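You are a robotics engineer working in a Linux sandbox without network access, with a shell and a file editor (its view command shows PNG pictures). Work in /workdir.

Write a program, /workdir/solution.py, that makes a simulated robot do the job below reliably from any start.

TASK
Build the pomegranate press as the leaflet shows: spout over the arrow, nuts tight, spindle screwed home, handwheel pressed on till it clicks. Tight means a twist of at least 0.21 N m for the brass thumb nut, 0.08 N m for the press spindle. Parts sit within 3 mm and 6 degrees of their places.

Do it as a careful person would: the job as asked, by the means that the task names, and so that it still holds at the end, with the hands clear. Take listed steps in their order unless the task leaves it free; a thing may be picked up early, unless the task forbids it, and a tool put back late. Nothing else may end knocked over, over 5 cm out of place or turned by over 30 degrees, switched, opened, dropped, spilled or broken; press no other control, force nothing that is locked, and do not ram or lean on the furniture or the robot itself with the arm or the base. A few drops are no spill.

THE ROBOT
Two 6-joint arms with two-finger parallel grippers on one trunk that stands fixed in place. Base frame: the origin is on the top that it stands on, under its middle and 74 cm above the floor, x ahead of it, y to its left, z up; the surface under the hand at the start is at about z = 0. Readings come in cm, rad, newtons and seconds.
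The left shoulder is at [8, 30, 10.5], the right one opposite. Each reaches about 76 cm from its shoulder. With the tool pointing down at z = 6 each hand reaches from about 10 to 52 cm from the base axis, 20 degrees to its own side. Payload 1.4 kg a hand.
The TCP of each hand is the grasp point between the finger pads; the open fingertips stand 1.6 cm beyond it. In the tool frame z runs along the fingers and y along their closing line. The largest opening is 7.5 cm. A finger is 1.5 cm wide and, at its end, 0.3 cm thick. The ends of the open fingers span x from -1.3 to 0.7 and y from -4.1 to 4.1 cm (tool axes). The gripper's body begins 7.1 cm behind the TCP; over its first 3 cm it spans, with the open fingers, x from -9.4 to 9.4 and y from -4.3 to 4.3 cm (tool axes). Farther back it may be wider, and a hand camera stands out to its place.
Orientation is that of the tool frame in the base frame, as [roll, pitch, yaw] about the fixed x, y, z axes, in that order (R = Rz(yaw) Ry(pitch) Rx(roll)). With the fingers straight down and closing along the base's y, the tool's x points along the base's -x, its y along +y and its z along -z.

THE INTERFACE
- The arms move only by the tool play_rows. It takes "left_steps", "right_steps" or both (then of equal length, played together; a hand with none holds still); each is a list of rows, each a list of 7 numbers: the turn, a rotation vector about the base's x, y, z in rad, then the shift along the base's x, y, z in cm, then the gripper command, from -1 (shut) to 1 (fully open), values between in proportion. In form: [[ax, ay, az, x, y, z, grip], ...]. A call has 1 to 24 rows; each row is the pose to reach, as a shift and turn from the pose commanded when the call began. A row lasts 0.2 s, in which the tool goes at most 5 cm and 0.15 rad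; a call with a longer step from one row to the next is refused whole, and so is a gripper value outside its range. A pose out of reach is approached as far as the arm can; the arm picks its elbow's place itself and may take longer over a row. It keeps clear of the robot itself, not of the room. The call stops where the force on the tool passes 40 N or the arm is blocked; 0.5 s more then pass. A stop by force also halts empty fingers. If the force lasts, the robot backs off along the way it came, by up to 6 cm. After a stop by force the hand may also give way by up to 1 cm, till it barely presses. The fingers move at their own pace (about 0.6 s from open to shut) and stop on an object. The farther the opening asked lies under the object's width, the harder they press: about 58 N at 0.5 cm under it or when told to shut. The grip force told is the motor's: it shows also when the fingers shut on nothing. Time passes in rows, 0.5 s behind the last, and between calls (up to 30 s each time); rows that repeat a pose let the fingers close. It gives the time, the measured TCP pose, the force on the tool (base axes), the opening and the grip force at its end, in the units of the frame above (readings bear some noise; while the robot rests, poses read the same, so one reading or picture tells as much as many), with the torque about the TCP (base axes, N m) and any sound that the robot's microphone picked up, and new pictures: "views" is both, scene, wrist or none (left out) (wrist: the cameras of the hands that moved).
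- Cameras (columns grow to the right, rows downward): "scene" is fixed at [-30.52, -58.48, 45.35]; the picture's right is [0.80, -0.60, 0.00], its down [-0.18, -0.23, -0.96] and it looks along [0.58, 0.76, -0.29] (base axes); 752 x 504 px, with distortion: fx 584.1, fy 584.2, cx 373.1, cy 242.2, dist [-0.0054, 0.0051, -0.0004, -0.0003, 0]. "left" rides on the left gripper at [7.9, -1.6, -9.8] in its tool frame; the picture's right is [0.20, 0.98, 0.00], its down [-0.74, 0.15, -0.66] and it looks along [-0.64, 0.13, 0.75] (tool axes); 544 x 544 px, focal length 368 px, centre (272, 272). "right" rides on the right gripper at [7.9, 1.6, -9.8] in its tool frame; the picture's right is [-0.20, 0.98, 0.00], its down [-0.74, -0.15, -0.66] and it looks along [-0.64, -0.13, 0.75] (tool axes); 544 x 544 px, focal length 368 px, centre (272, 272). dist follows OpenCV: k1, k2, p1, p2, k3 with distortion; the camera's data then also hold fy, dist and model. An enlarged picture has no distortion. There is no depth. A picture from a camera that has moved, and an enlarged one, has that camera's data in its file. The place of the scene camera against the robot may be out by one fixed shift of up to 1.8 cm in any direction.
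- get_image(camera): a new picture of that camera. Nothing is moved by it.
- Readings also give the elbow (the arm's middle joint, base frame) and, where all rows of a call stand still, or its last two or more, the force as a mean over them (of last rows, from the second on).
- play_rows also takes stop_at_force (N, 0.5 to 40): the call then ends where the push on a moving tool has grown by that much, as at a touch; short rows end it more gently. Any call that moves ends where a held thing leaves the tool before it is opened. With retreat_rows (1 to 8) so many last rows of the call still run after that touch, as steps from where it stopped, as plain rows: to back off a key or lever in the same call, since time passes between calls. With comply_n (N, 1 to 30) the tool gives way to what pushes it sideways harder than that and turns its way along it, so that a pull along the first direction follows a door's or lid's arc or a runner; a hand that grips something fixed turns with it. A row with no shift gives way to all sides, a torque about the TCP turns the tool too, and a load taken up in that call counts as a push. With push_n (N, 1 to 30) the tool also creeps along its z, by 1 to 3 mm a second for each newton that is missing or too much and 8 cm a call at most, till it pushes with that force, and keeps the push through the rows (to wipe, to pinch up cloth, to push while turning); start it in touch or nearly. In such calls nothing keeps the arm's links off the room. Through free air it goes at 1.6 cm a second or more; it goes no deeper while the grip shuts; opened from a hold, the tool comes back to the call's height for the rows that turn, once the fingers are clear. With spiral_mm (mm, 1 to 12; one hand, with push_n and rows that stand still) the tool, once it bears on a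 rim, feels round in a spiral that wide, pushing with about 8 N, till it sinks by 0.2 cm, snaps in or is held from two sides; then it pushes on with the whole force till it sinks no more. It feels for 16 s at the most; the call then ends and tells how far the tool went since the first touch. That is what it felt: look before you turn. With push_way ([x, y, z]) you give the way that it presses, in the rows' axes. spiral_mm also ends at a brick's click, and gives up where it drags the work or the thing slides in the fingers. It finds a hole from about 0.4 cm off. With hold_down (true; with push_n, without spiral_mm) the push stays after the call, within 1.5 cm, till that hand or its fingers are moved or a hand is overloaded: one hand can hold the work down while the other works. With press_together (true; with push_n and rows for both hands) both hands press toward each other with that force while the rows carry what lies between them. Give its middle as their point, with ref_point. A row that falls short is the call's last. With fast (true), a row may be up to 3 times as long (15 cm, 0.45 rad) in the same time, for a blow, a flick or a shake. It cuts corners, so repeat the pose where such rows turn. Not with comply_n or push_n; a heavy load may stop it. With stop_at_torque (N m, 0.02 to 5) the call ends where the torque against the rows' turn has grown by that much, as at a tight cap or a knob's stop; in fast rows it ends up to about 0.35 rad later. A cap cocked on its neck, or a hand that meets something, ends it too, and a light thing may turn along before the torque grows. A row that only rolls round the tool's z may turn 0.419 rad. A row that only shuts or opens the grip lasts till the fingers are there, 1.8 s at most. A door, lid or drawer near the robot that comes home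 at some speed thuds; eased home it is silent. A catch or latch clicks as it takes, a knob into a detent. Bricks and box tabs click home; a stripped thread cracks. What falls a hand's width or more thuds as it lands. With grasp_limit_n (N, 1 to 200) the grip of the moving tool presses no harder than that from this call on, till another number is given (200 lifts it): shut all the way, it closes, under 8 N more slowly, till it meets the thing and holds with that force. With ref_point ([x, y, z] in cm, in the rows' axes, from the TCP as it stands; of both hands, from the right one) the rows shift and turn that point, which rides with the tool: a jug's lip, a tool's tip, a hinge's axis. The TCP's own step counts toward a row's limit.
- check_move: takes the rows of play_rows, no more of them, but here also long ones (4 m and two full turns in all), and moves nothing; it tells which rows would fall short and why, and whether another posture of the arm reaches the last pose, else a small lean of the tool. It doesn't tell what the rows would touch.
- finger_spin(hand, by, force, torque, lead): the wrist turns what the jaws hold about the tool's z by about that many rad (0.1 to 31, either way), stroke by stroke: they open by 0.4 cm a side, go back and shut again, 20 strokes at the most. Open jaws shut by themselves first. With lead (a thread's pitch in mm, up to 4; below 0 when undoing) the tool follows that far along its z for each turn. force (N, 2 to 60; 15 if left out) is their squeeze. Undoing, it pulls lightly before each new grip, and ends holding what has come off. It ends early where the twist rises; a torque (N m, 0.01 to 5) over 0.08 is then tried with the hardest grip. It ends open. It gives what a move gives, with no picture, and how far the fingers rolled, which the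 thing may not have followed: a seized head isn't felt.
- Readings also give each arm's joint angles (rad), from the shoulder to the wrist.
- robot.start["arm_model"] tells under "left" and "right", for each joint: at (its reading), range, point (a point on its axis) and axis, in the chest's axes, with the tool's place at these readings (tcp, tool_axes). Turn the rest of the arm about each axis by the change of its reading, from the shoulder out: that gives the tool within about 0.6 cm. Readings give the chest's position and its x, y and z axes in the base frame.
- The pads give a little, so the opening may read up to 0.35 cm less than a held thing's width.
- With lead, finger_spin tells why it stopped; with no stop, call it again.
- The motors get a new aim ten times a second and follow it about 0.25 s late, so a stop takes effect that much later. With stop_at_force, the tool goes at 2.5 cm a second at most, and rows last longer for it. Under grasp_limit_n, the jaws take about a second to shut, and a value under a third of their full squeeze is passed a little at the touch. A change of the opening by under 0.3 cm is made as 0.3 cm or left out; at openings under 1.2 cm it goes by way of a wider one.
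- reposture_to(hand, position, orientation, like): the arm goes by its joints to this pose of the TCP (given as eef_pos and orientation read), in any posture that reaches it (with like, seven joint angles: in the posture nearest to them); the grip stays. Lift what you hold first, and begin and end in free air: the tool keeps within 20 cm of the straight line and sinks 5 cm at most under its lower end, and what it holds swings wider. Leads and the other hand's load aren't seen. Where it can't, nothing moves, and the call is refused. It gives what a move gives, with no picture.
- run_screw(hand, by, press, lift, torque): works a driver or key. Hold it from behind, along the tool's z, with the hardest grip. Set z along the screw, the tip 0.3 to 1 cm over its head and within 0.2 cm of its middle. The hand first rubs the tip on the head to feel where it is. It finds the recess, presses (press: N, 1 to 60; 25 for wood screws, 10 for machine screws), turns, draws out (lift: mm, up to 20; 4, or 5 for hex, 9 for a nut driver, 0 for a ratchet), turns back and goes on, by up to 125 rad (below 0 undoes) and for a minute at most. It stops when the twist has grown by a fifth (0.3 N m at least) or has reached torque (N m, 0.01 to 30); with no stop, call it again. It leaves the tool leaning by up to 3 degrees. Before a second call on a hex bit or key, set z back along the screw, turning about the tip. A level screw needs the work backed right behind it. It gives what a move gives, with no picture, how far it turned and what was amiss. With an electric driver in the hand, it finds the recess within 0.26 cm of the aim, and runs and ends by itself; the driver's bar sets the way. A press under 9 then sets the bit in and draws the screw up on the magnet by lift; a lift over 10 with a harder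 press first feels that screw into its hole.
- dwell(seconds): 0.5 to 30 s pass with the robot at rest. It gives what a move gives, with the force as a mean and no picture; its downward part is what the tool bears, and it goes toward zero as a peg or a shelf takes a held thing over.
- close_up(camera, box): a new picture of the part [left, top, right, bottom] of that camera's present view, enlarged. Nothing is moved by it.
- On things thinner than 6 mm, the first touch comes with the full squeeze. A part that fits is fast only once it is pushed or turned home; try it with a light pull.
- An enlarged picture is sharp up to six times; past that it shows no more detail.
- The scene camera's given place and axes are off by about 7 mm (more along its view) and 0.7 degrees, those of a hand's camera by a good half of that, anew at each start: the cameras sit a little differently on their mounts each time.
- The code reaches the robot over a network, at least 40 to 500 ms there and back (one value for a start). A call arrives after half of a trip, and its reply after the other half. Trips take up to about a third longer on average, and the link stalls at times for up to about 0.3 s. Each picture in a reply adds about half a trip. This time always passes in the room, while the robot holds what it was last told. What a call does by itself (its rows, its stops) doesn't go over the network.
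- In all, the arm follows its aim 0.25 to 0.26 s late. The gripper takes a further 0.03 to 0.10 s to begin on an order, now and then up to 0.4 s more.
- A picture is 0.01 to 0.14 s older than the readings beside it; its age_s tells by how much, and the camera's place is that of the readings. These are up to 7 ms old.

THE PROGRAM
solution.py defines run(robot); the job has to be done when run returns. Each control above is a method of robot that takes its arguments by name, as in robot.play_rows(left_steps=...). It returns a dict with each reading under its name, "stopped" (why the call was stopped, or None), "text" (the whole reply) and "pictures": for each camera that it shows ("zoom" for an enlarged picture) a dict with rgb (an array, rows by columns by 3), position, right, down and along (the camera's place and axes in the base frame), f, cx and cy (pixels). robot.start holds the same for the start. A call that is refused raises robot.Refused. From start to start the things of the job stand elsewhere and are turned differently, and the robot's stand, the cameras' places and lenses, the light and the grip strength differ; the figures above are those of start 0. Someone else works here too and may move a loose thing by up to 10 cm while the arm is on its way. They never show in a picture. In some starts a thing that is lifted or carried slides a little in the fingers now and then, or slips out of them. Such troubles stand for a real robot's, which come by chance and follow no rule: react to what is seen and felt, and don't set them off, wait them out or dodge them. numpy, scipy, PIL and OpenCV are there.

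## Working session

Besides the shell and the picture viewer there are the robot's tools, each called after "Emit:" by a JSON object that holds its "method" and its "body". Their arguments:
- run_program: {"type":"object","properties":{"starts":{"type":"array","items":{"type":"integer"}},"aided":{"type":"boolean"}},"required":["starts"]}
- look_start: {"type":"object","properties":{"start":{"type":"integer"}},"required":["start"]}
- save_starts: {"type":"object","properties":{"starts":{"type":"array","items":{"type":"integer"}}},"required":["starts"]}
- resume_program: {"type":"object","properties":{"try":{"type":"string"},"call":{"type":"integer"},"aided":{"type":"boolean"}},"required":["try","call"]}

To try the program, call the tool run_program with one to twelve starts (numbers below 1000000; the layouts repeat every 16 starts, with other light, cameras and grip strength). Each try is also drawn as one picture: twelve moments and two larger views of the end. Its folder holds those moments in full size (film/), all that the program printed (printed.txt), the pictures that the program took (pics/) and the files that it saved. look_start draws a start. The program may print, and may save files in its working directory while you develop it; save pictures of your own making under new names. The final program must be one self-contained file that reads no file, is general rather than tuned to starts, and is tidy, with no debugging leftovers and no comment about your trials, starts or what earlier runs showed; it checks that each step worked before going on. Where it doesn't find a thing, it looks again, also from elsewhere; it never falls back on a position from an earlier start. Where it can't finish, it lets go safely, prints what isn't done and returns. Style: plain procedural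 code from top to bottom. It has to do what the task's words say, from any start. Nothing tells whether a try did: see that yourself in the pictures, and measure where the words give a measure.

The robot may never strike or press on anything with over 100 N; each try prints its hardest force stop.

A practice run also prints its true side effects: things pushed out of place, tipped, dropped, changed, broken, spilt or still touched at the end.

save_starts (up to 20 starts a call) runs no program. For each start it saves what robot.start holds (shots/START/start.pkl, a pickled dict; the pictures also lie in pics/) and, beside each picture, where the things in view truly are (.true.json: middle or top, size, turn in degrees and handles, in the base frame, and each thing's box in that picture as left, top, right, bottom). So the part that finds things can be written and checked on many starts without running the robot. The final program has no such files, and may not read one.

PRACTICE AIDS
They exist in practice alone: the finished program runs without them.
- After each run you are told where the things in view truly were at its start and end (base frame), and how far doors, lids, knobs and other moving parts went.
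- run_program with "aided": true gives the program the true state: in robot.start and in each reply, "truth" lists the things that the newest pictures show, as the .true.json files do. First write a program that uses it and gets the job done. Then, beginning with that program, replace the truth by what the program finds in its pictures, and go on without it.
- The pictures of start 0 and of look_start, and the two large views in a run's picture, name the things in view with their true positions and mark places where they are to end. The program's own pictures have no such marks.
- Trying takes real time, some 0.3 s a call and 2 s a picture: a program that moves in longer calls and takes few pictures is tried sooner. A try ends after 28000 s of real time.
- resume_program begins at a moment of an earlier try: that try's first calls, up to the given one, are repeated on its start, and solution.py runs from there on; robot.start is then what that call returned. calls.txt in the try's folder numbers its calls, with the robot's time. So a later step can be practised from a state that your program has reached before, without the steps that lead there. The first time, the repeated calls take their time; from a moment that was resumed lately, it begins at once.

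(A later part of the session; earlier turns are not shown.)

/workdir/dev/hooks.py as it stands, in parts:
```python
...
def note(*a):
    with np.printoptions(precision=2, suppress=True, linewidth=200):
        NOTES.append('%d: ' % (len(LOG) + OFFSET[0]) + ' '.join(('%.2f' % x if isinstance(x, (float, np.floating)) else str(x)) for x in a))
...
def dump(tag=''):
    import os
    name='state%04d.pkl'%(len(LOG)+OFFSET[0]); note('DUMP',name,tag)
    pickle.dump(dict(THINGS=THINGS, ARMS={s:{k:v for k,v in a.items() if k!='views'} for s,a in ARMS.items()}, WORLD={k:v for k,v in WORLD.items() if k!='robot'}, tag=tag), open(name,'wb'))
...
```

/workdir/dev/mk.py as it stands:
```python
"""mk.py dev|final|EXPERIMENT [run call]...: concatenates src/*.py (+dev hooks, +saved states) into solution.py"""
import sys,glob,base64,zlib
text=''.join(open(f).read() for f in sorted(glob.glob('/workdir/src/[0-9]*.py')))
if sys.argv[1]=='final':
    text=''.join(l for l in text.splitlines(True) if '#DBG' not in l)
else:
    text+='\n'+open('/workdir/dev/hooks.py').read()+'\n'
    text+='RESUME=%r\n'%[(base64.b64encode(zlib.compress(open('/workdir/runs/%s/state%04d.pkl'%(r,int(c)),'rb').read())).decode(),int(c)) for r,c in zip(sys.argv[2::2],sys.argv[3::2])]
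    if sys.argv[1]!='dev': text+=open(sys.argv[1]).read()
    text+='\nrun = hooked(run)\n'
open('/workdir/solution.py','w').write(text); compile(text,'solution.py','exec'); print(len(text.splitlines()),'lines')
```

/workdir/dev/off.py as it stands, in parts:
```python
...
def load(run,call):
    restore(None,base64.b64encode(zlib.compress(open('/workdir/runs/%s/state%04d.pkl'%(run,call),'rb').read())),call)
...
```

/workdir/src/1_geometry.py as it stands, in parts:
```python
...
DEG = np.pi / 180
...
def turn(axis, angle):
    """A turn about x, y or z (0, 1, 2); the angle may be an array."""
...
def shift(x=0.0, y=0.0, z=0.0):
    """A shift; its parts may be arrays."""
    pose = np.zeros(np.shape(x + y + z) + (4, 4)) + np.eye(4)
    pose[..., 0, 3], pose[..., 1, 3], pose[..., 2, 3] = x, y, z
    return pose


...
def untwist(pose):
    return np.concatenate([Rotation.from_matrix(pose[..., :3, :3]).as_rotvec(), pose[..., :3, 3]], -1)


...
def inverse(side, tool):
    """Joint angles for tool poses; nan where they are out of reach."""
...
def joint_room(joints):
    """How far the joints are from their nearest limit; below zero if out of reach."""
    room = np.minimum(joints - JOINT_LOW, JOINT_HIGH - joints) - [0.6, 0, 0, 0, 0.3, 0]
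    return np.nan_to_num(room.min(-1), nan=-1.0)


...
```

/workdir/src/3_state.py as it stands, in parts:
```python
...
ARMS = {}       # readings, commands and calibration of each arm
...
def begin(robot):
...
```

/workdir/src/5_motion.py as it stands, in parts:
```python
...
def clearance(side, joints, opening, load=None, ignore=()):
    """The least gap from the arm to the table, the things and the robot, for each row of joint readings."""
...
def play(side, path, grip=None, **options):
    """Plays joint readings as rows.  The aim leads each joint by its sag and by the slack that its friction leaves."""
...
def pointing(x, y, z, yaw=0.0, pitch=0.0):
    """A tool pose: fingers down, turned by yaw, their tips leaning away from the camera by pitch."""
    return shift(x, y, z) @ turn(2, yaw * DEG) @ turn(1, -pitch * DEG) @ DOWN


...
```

View /workdir/tmp/m.jpg

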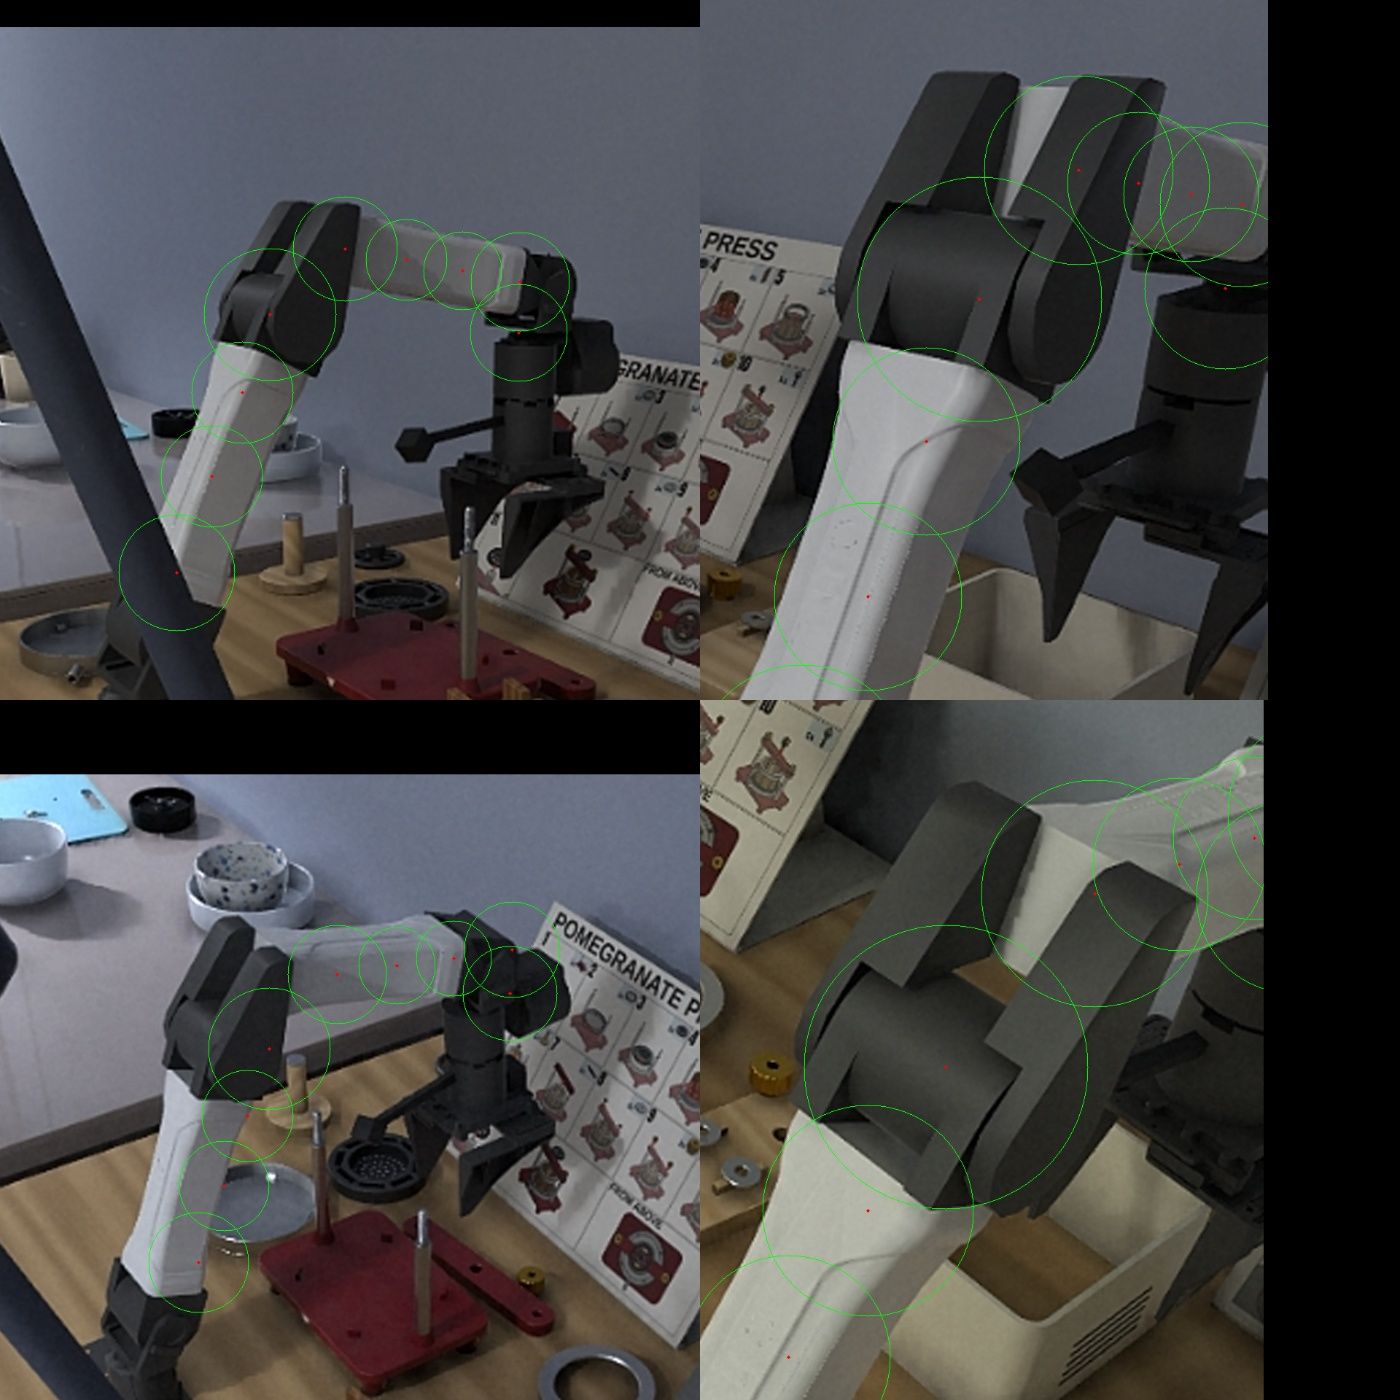

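```bash
cd /workdir && cat tmp/s13.py; grep THINGS runs/021_start24/notes.txt; python - <<'E'
import json,glob
for f in glob.glob('/workdir/shots/8/pics/*.true.json'):
    d=json.load(open(f)); print(f,str(d)[:1500])
E
grep -h "check_move" -r dev/*.py | head -3; ls start0 shots/8/pics
```

```text
exec(open('/workdir/dev/off.py').read())
def state(run): return int(sorted(glob.glob(f'/workdir/runs/{run}/state*.pkl'))[0][-8:-4])
run='021_start24'; load(run,state(run)); base=things_of('base')[0]; thing=things_of('wheel')[0]; side='left'
for k in('plunger','floor'): things_of(k)[0]['lost']=True
print(thing['pose'][:3,3], true_near(thing))
out = unit(thing["pose"][:3, 3] * [1, 1, 0] - [6, 30 * SIDES[side], 0]); print(norm(thing["pose"][:3, 3] * [1, 1, 0] - [6, 30 * SIDES[side], 0]))
for dh in (-8,0,8):
  heading = turn(2, np.arctan2(out[1], out[0])+dh*DEG)
  for short in (2.0,2.8,3.2):
    for roll in (90,-90):
        P=np.arange(50,72,2); holds=np.array([heading @ shift(-short, 0, 0.6) @ turn(1, -pitch * DEG) @ DOWN @ turn(2, roll * DEG) @ shift(z=-1.5) for pitch in P])
        J=joints_for(side, shift(z=np.array([0, 2.5]))[:, None] @ shift(*thing["pose"][:3, 3]) @ holds)
        print(dh,short,roll,joint_room(J).min(0),clearance(side,np.nan_to_num(J[0]),0.0,None,[thing]))
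print(J[0])
import json
d=json.load(open('/workdir/shots/8/pics/000_scene.true.json')); print(str(d)[:300])
90: THINGS base 27.6 52.7 9.9 a-91; rack 20.0 23.6 1.0 a96; bar 42.6 53.4 0.8 a93; pan 6.9 63.9 1.2 a157; floor 41.9 72.3 0.7 a-3; hoop 35.7 33.8 1.1 a0; block 37.6 19.4 1.3 a-1; plunger 41.3 86.9 4.2 a0; wheel 58.4 85.7 1.1 a0; nut 38.7 54.2 0.8 a0; nut 36.4 11.9 0.8 a0; spindle 54.5 18.4 1.2 a41 L pics 40
/workdir/shots/8/pics/000_scene.true.json {'time_s': 0.0, 'things': [{'name': 'juice pan', 'centre': [4.2, 64.0, 1.1], 'size': [14.0, 16.4, 2.2], 'yaw': 158.0, 'tilt': 0, 'foot_top_z': [0.0, 2.2], 'box': [381, 334, 461, 407]}, {'name': 'basket floor', 'centre': [38.9, 72.8, 0.9], 'size': [11.4, 11.4, 1.8], 'yaw': -92.0, 'tilt': 0, 'foot_top_z': [0.0, 1.8], 'box': [221, 292, 278, 345]}, {'name': 'oak stave', 'centre': [14.8, 30.3, 4.3], 'size': [2.9, 0.8, 7.5], 'yaw': -83.0, 'tilt': 0, 'foot_top_z': [0.5, 8.0], 'box': [450, 208, 461, 235]}, {'name': 'oak stave', 'centre': [15.3, 25.9, 4.3], 'size': [2.9, 0.8, 7.5], 'yaw': -83.0, 'tilt': 0, 'foot_top_z': [0.5, 8.0], 'box': [459, 194, 467, 221]}, {'name': 'oak stave', 'centre': [19.5, 30.9, 4.3], 'size': [2.9, 0.8, 7.5], 'yaw': -83.0, 'tilt': 0, 'foot_top_z': [0.5, 8.0], 'box': [430, 200, 441, 228]}, {'name': 'oak stave', 'centre': [20.1, 26.4, 4.3], 'size': [2.9, 0.8, 7.5], 'yaw': -83.0, 'tilt': 0, 'foot_top_z': [0.5, 8.0], 'box': [439, 187, 449, 214]}, {'name': 'oak stave', 'centre': [20.6, 22.0, 4.3], 'size': [2.9, 0.8, 7.5], 'yaw': -83.0, 'tilt': 0, 'foot_top_z': [0.5, 8.0], 'box': [447, 173, 456, 201]}, {'name': 'oak stave', 'centre': [21.1, 17.5, 4.3], 'size': [2.9, 0.8, 7.5], 'yaw': -83.0, 'tilt': 0, 'foot_top_z': [0.5, 8.0], 'box': [454, 161, 462, 189]}, {'name': 'basket hoop', 'centre': [33.4, 34.4, 0.9],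 'size': [11.1, 11.1, 1.8], 'yaw': -89.0, 'tilt': 0, 'foot_top_z': [0.0, 1.8], 'box': [352, 189, 399, 230]}, {'name': 'pressing plunger', 'centre': [38.0, 87.4
/workdir/shots/8/pics/000_right.true.json {'time_s': 0.0, 'things': [{'name': 'juice pan', 'centre': [4.2, 64.0, 1.1], 'size': [14.0, 16.4, 2.2], 'yaw': 158.0, 'tilt': 0, 'foot_top_z': [0.0, 2.2]}, {'name': 'basket floor', 'centre': [38.9, 72.8, 0.9], 'size': [11.4, 11.4, 1.8], 'yaw': -92.0, 'tilt': 0, 'foot_top_z': [0.0, 1.8]}, {'name': 'oak stave', 'centre': [14.8, 30.3, 4.3], 'size': [2.9, 0.8, 7.5], 'yaw': -83.0, 'tilt': 0, 'foot_top_z': [0.5, 8.0]}, {'name': 'oak stave', 'centre': [15.3, 25.9, 4.3], 'size': [2.9, 0.8, 7.5], 'yaw': -83.0, 'tilt': 0, 'foot_top_z': [0.5, 8.0]}, {'name': 'oak stave', 'centre': [19.5, 30.9, 4.3], 'size': [2.9, 0.8, 7.5], 'yaw': -83.0, 'tilt': 0, 'foot_top_z': [0.5, 8.0]}, {'name': 'oak stave', 'centre': [20.1, 26.4, 4.3], 'size': [2.9, 0.8, 7.5], 'yaw': -83.0, 'tilt': 0, 'foot_top_z': [0.5, 8.0]}, {'name': 'oak stave', 'centre': [20.6, 22.0, 4.3], 'size': [2.9, 0.8, 7.5], 'yaw': -83.0, 'tilt': 0, 'foot_top_z': [0.5, 8.0]}, {'name': 'oak stave', 'centre': [21.1, 17.5, 4.3], 'size': [2.9, 0.8, 7.5], 'yaw': -83.0, 'tilt': 0, 'foot_top_z': [0.5, 8.0]}, {'name': 'basket hoop', 'centre': [33.4, 34.4, 0.9], 'size': [11.1, 11.1, 1.8], 'yaw': -89.0, 'tilt': 0, 'foot_top_z': [0.0, 1.8]}, {'name': 'pressing plunger', 'centre': [38.0, 87.4, 4.2], 'size': [7.7, 7.7, 8.3], 'yaw': -30.0, 'tilt': 0, 'foot_top_z': [0.0, 8.3]}, {'name': 'crossbar', 'centre': [39.9, 54.0, 0.8], 'size': [21.8, 3.4, 1.6], 'yaw': -86.0, 'tilt': 0, 'foot_top_z': [0.0, 1.6]}, {'name': 'washer', 'centre': [36.1, 22.0, 2.7], 
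/workdir/shots/8/pics/000_left.true.json {'time_s': 0.0, 'things': [{'name': 'juice pan', 'centre': [4.2, 64.0, 1.1], 'size': [14.0, 16.4, 2.2], 'yaw': 158.0, 'tilt': 0, 'foot_top_z': [0.0, 2.2]}, {'name': 'basket floor', 'centre': [38.9, 72.8, 0.9], 'size': [11.4, 11.4, 1.8], 'yaw': -92.0, 'tilt': 0, 'foot_top_z': [0.0, 1.8]}, {'name': 'oak stave', 'centre': [14.8, 30.3, 4.3], 'size': [2.9, 0.8, 7.5], 'yaw': -83.0, 'tilt': 0, 'foot_top_z': [0.5, 8.0]}, {'name': 'oak stave', 'centre': [15.3, 25.9, 4.3], 'size': [2.9, 0.8, 7.5], 'yaw': -83.0, 'tilt': 0, 'foot_top_z': [0.5, 8.0]}, {'name': 'oak stave', 'centre': [19.5, 30.9, 4.3], 'size': [2.9, 0.8, 7.5], 'yaw': -83.0, 'tilt': 0, 'foot_top_z': [0.5, 8.0]}, {'name': 'oak stave', 'centre': [20.1, 26.4, 4.3], 'size': [2.9, 0.8, 7.5], 'yaw': -83.0, 'tilt': 0, 'foot_top_z': [0.5, 8.0]}, {'name': 'oak stave', 'centre': [20.6, 22.0, 4.3], 'size': [2.9, 0.8, 7.5], 'yaw': -83.0, 'tilt': 0, 'foot_top_z': [0.5, 8.0]}, {'name': 'oak stave', 'centre': [21.1, 17.5, 4.3], 'size': [2.9, 0.8, 7.5], 'yaw': -83.0, 'tilt': 0, 'foot_top_z': [0.5, 8.0]}, {'name': 'basket hoop', 'centre': [33.4, 34.4, 0.9], 'size': [11.1, 11.1, 1.8], 'yaw': -89.0, 'tilt': 0, 'foot_top_z': [0.0, 1.8], 'box': [295, 0, 544, 143]}, {'name': 'pressing plunger', 'centre': [38.0, 87.4, 4.2], 'size': [7.7, 7.7, 8.3], 'yaw': -30.0, 'tilt': 0, 'foot_top_z': [0.0, 8.3]}, {'name': 'crossbar', 'centre': [39.9, 54.0, 0.8], 'size': [21.8, 3.4, 1.6], 'yaw': -86.0, 'tilt': 0, 'foot_top_z': [0.0, 1.6], 'box': [477, 161, 544,
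shots/8/pics:
000_left.json
000_left.png
000_left.true.json
000_right.json
000_right.png
000_right.true.json
000_scene.json
000_scene.png
000_scene.true.json

start0:
pics
```

Emit:
{"method": "look_start", "body": {"start": 8}}

```text
t: 0.0
left_eef_pos: [39.82, 29.51, 12.07]
left_orientation: [-3.133, -0.011, -3.138]
left_force: [0.5, -0.1, 0.1]
left_ft_torque: [-0.02, 0.02, -0.01]
left_gripper_width: 7.5
left_grip_force: 0.1
left_joint angles: [0.009, 0.443, 0.0, 1.302, 1.408, 1.562, 0.012]
left_elbow: [19.31, 29.9, 34.4]
right_eef_pos: [39.44, -29.61, 12.01]
right_orientation: [3.133, -0.04, -3.124]
right_force: [0.1, -0.1, -0.3]
right_ft_torque: [0.04, -0.04, 0.01]
right_gripper_width: 7.5
right_grip_force: 0.1
right_joint angles: [0.009, 0.457, 0.0, 1.288, 1.438, 1.562, -0.009]
right_elbow: [19.6, -29.9, 34.19]
chest position: [-0.01, 0.01, 10.52]
chest axes: [[1.0, 0.0, 0.0], [0.0, 1.0, 0.0], [0.0, 0.0, 1.0]]
pictures: runs/025_start8/pics/000_scene.png, runs/025_start8/pics/000_right.png, runs/025_start8/pics/000_left.png
```

View /workdir/runs/025_start8/pics/000_scene.png

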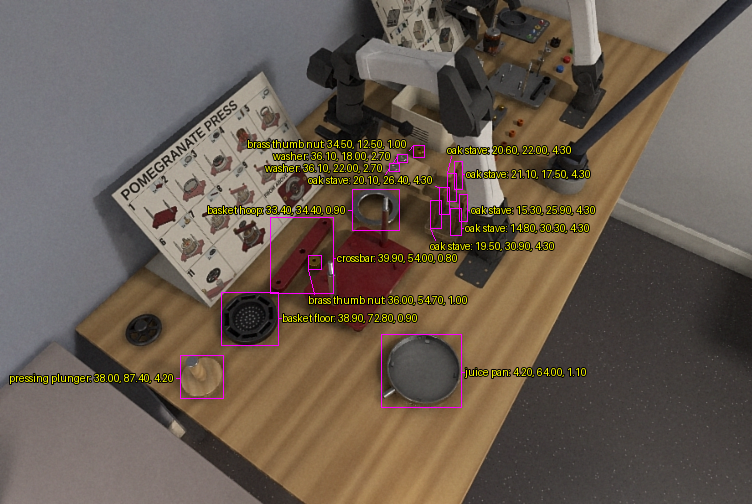

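```bash
cd /workdir && python - <<'E'
import json,glob,numpy as np
for s in range(16):
    T={}
    for f in glob.glob(f'/workdir/shots/{s}/pics/*.true.json'):
        for t in json.load(open(f))['things']: T[t['name']]=t
    w=T.get('handwheel'); b=T.get('press frame'); l=T.get('leaflet')
    print(s, w and (w['centre'], round(np.hypot(w['centre'][0]-6,w['centre'][1]-30),1)), b and (b['centre'],b['yaw']), l and l['centre'])
E
```

```text
0 None None None
1 None None None
2 None None None
3 None None None
4 None None None
5 None None None
6 None None None
7 None None None
8 None None None
9 None None None
10 None None None
11 None None None
12 None None None
13 None None None
14 None None None
15 None None None
```

```bash
cd /workdir && cat > dev/e12.py <<'E'
def run(robot):
    begin(robot); side='left'; out=[]
    def go(q,n=12,**k):
        return play(side,np.linspace(ARMS[side]['joints'],q,n)[1:],**k)
    go([-0.0,-0.1,1.2,0.8,np.pi/2,0],14)
    # probes of the self guard
    rng=np.random.default_rng(1); P=[]
    go([0.6,-0.6,1.9,1.4,np.pi/2,0],14)
    while len(P)<260:
        a=rng.uniform(-1.3,0.3); r=rng.uniform(6,15); z=rng.uniform(1.5,11)
        tool=pointing(6+r*np.cos(a),30+r*np.sin(a),z,0,0)@turn(0,rng.normal(0,0.3))@turn(1,rng.normal(0,0.3))@turn(2,rng.uniform(-2.2,2.2)-a)
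        q=inverse(side,tool); up=shift(2*np.cos(a),2*np.sin(a),12)@tool
        if joint_room(q)<0.05 or joint_room(inverse(side,up))<0.05: continue
        g=clearance(side,q,7.5)[0]
        if not -1<g<2.99: continue
        c=ARMS[side]['command']
        rows=[[*untwist(t@inv(c))[:3].tolist(),*(t-c)[:3,3].tolist(),1] for t in (up,tool)]
        try: txt=robot.check_move(left_steps=rows)['text']
        except Exception as e: txt='EXC '+str(e)
        P.append((q,g,txt))
    pickle.dump(P,open('guard.pkl','wb'))
    go([-0.0,-0.3,1.0,0.3,np.pi/2,0],14); go([-1.15,0.3,0.6,-0.6,np.pi/2,0],20)
    post=np.arctan2(14.3,18.6)
    for pitch in (0.8,0.9,1.0,1.1,1.2,1.3):
        go([-post-0.55,pitch,0.55,-0.9,np.pi/2,0],10)
        for d in np.arange(0.42,-0.05,-0.02):
            q=np.array([-post-d,pitch,0.55,-0.9,np.pi/2,0]); r=go(q,2)
            said=[k for k in r if 'leant' in k]
            out.append((pitch,d,ARMS[side]['joints'].copy(),r['left_force'],said))
            note('probe',pitch,d,(ARMS[side]['joints']-q)/DEG,r['left_force'],said,r['stopped'])
            if abs(ARMS[side]['joints'][0]-q[0])>1.3*DEG or r['stopped']: break
        go([-post-0.55,pitch,0.55,-0.9,np.pi/2,0],6)
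    pickle.dump(out,open('elbow.pkl','wb'))
E
python dev/mk.py dev/e12.py
```

```text
2104 lines
```

Emit:
{"method": "run_program", "body": {"starts": [8], "aided": true}}

```text
start 8: the program ran to its end; ended at 238 s after 394 calls; force stops 0; side effects: none; picture: runs/026_start8/film.png
truly, at the start (base frame, cm): juice pan middle [4.2, 64.0, 1.1], turned 158.0 degrees; basket floor middle [38.9, 72.8, 0.9], turned -92.0 degrees; oak stave middle [14.8, 30.3, 4.3], turned -83.0 degrees; oak stave middle [15.3, 25.9, 4.3], turned -83.0 degrees; oak stave middle [19.5, 30.9, 4.3], turned -83.0 degrees; oak stave middle [20.1, 26.4, 4.3], turned -83.0 degrees; oak stave middle [20.6, 22.0, 4.3], turned -83.0 degrees; oak stave middle [21.1, 17.5, 4.3], turned -83.0 degrees; basket hoop middle [33.4, 34.4, 0.9], turned -89.0 degrees; pressing plunger middle [38.0, 87.4, 4.2], turned -30.0 degrees; crossbar middle [39.9, 54.0, 0.8], turned -86.0 degrees; washer middle [36.1, 22.0, 2.7], turned -90.0 degrees; washer middle [36.1, 18.0, 2.7], turned -90.0 degrees; brass thumb nut middle [36.0, 54.7, 1.0], turned -41.0 degrees; brass thumb nut middle [34.5, 12.5, 1.0], turned -37.0 degrees; press spindle middle [52.3, 19.4, 1.2], turned 48.0 degrees
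truly, at the end (base frame, cm): juice pan middle [4.2, 64.0, 1.1], turned 158.0 degrees; basket floor middle [38.9, 72.8, 0.9], turned -92.0 degrees; oak stave middle [14.8, 30.3, 4.3], turned -83.0 degrees; oak stave middle [15.3, 25.9, 4.3], turned -83.0 degrees; oak stave middle [15.8, 21.4, 4.3], turned -83.0 degrees; oak stave middle [16.3, 16.9, 4.3], turned -83.0 degrees; oak stave middle [19.5, 30.9, 4.3], turned -83.0 degrees; oak stave middle [20.1, 26.4, 4.3], turned -83.0 degrees; oak stave middle [20.6, 22.0, 4.3], turned -83.0 degrees; oak stave middle [21.1, 17.5, 4.3], turned -83.0 degrees; basket hoop middle [33.4, 34.4, 0.9], turned -89.0 degrees; pressing plunger middle [38.0, 87.4, 4.2], turned -30.0 degrees; crossbar middle [39.9, 54.0, 0.8], turned -86.0 degrees; washer middle [36.1, 22.0, 2.7], turned -90.0 degrees; washer middle [36.1, 18.0, 2.7], turned -90.0 degrees; brass thumb nut middle [36.0, 54.7, 1.0], turned -41.0 degrees
calls 394 cpu 2
```

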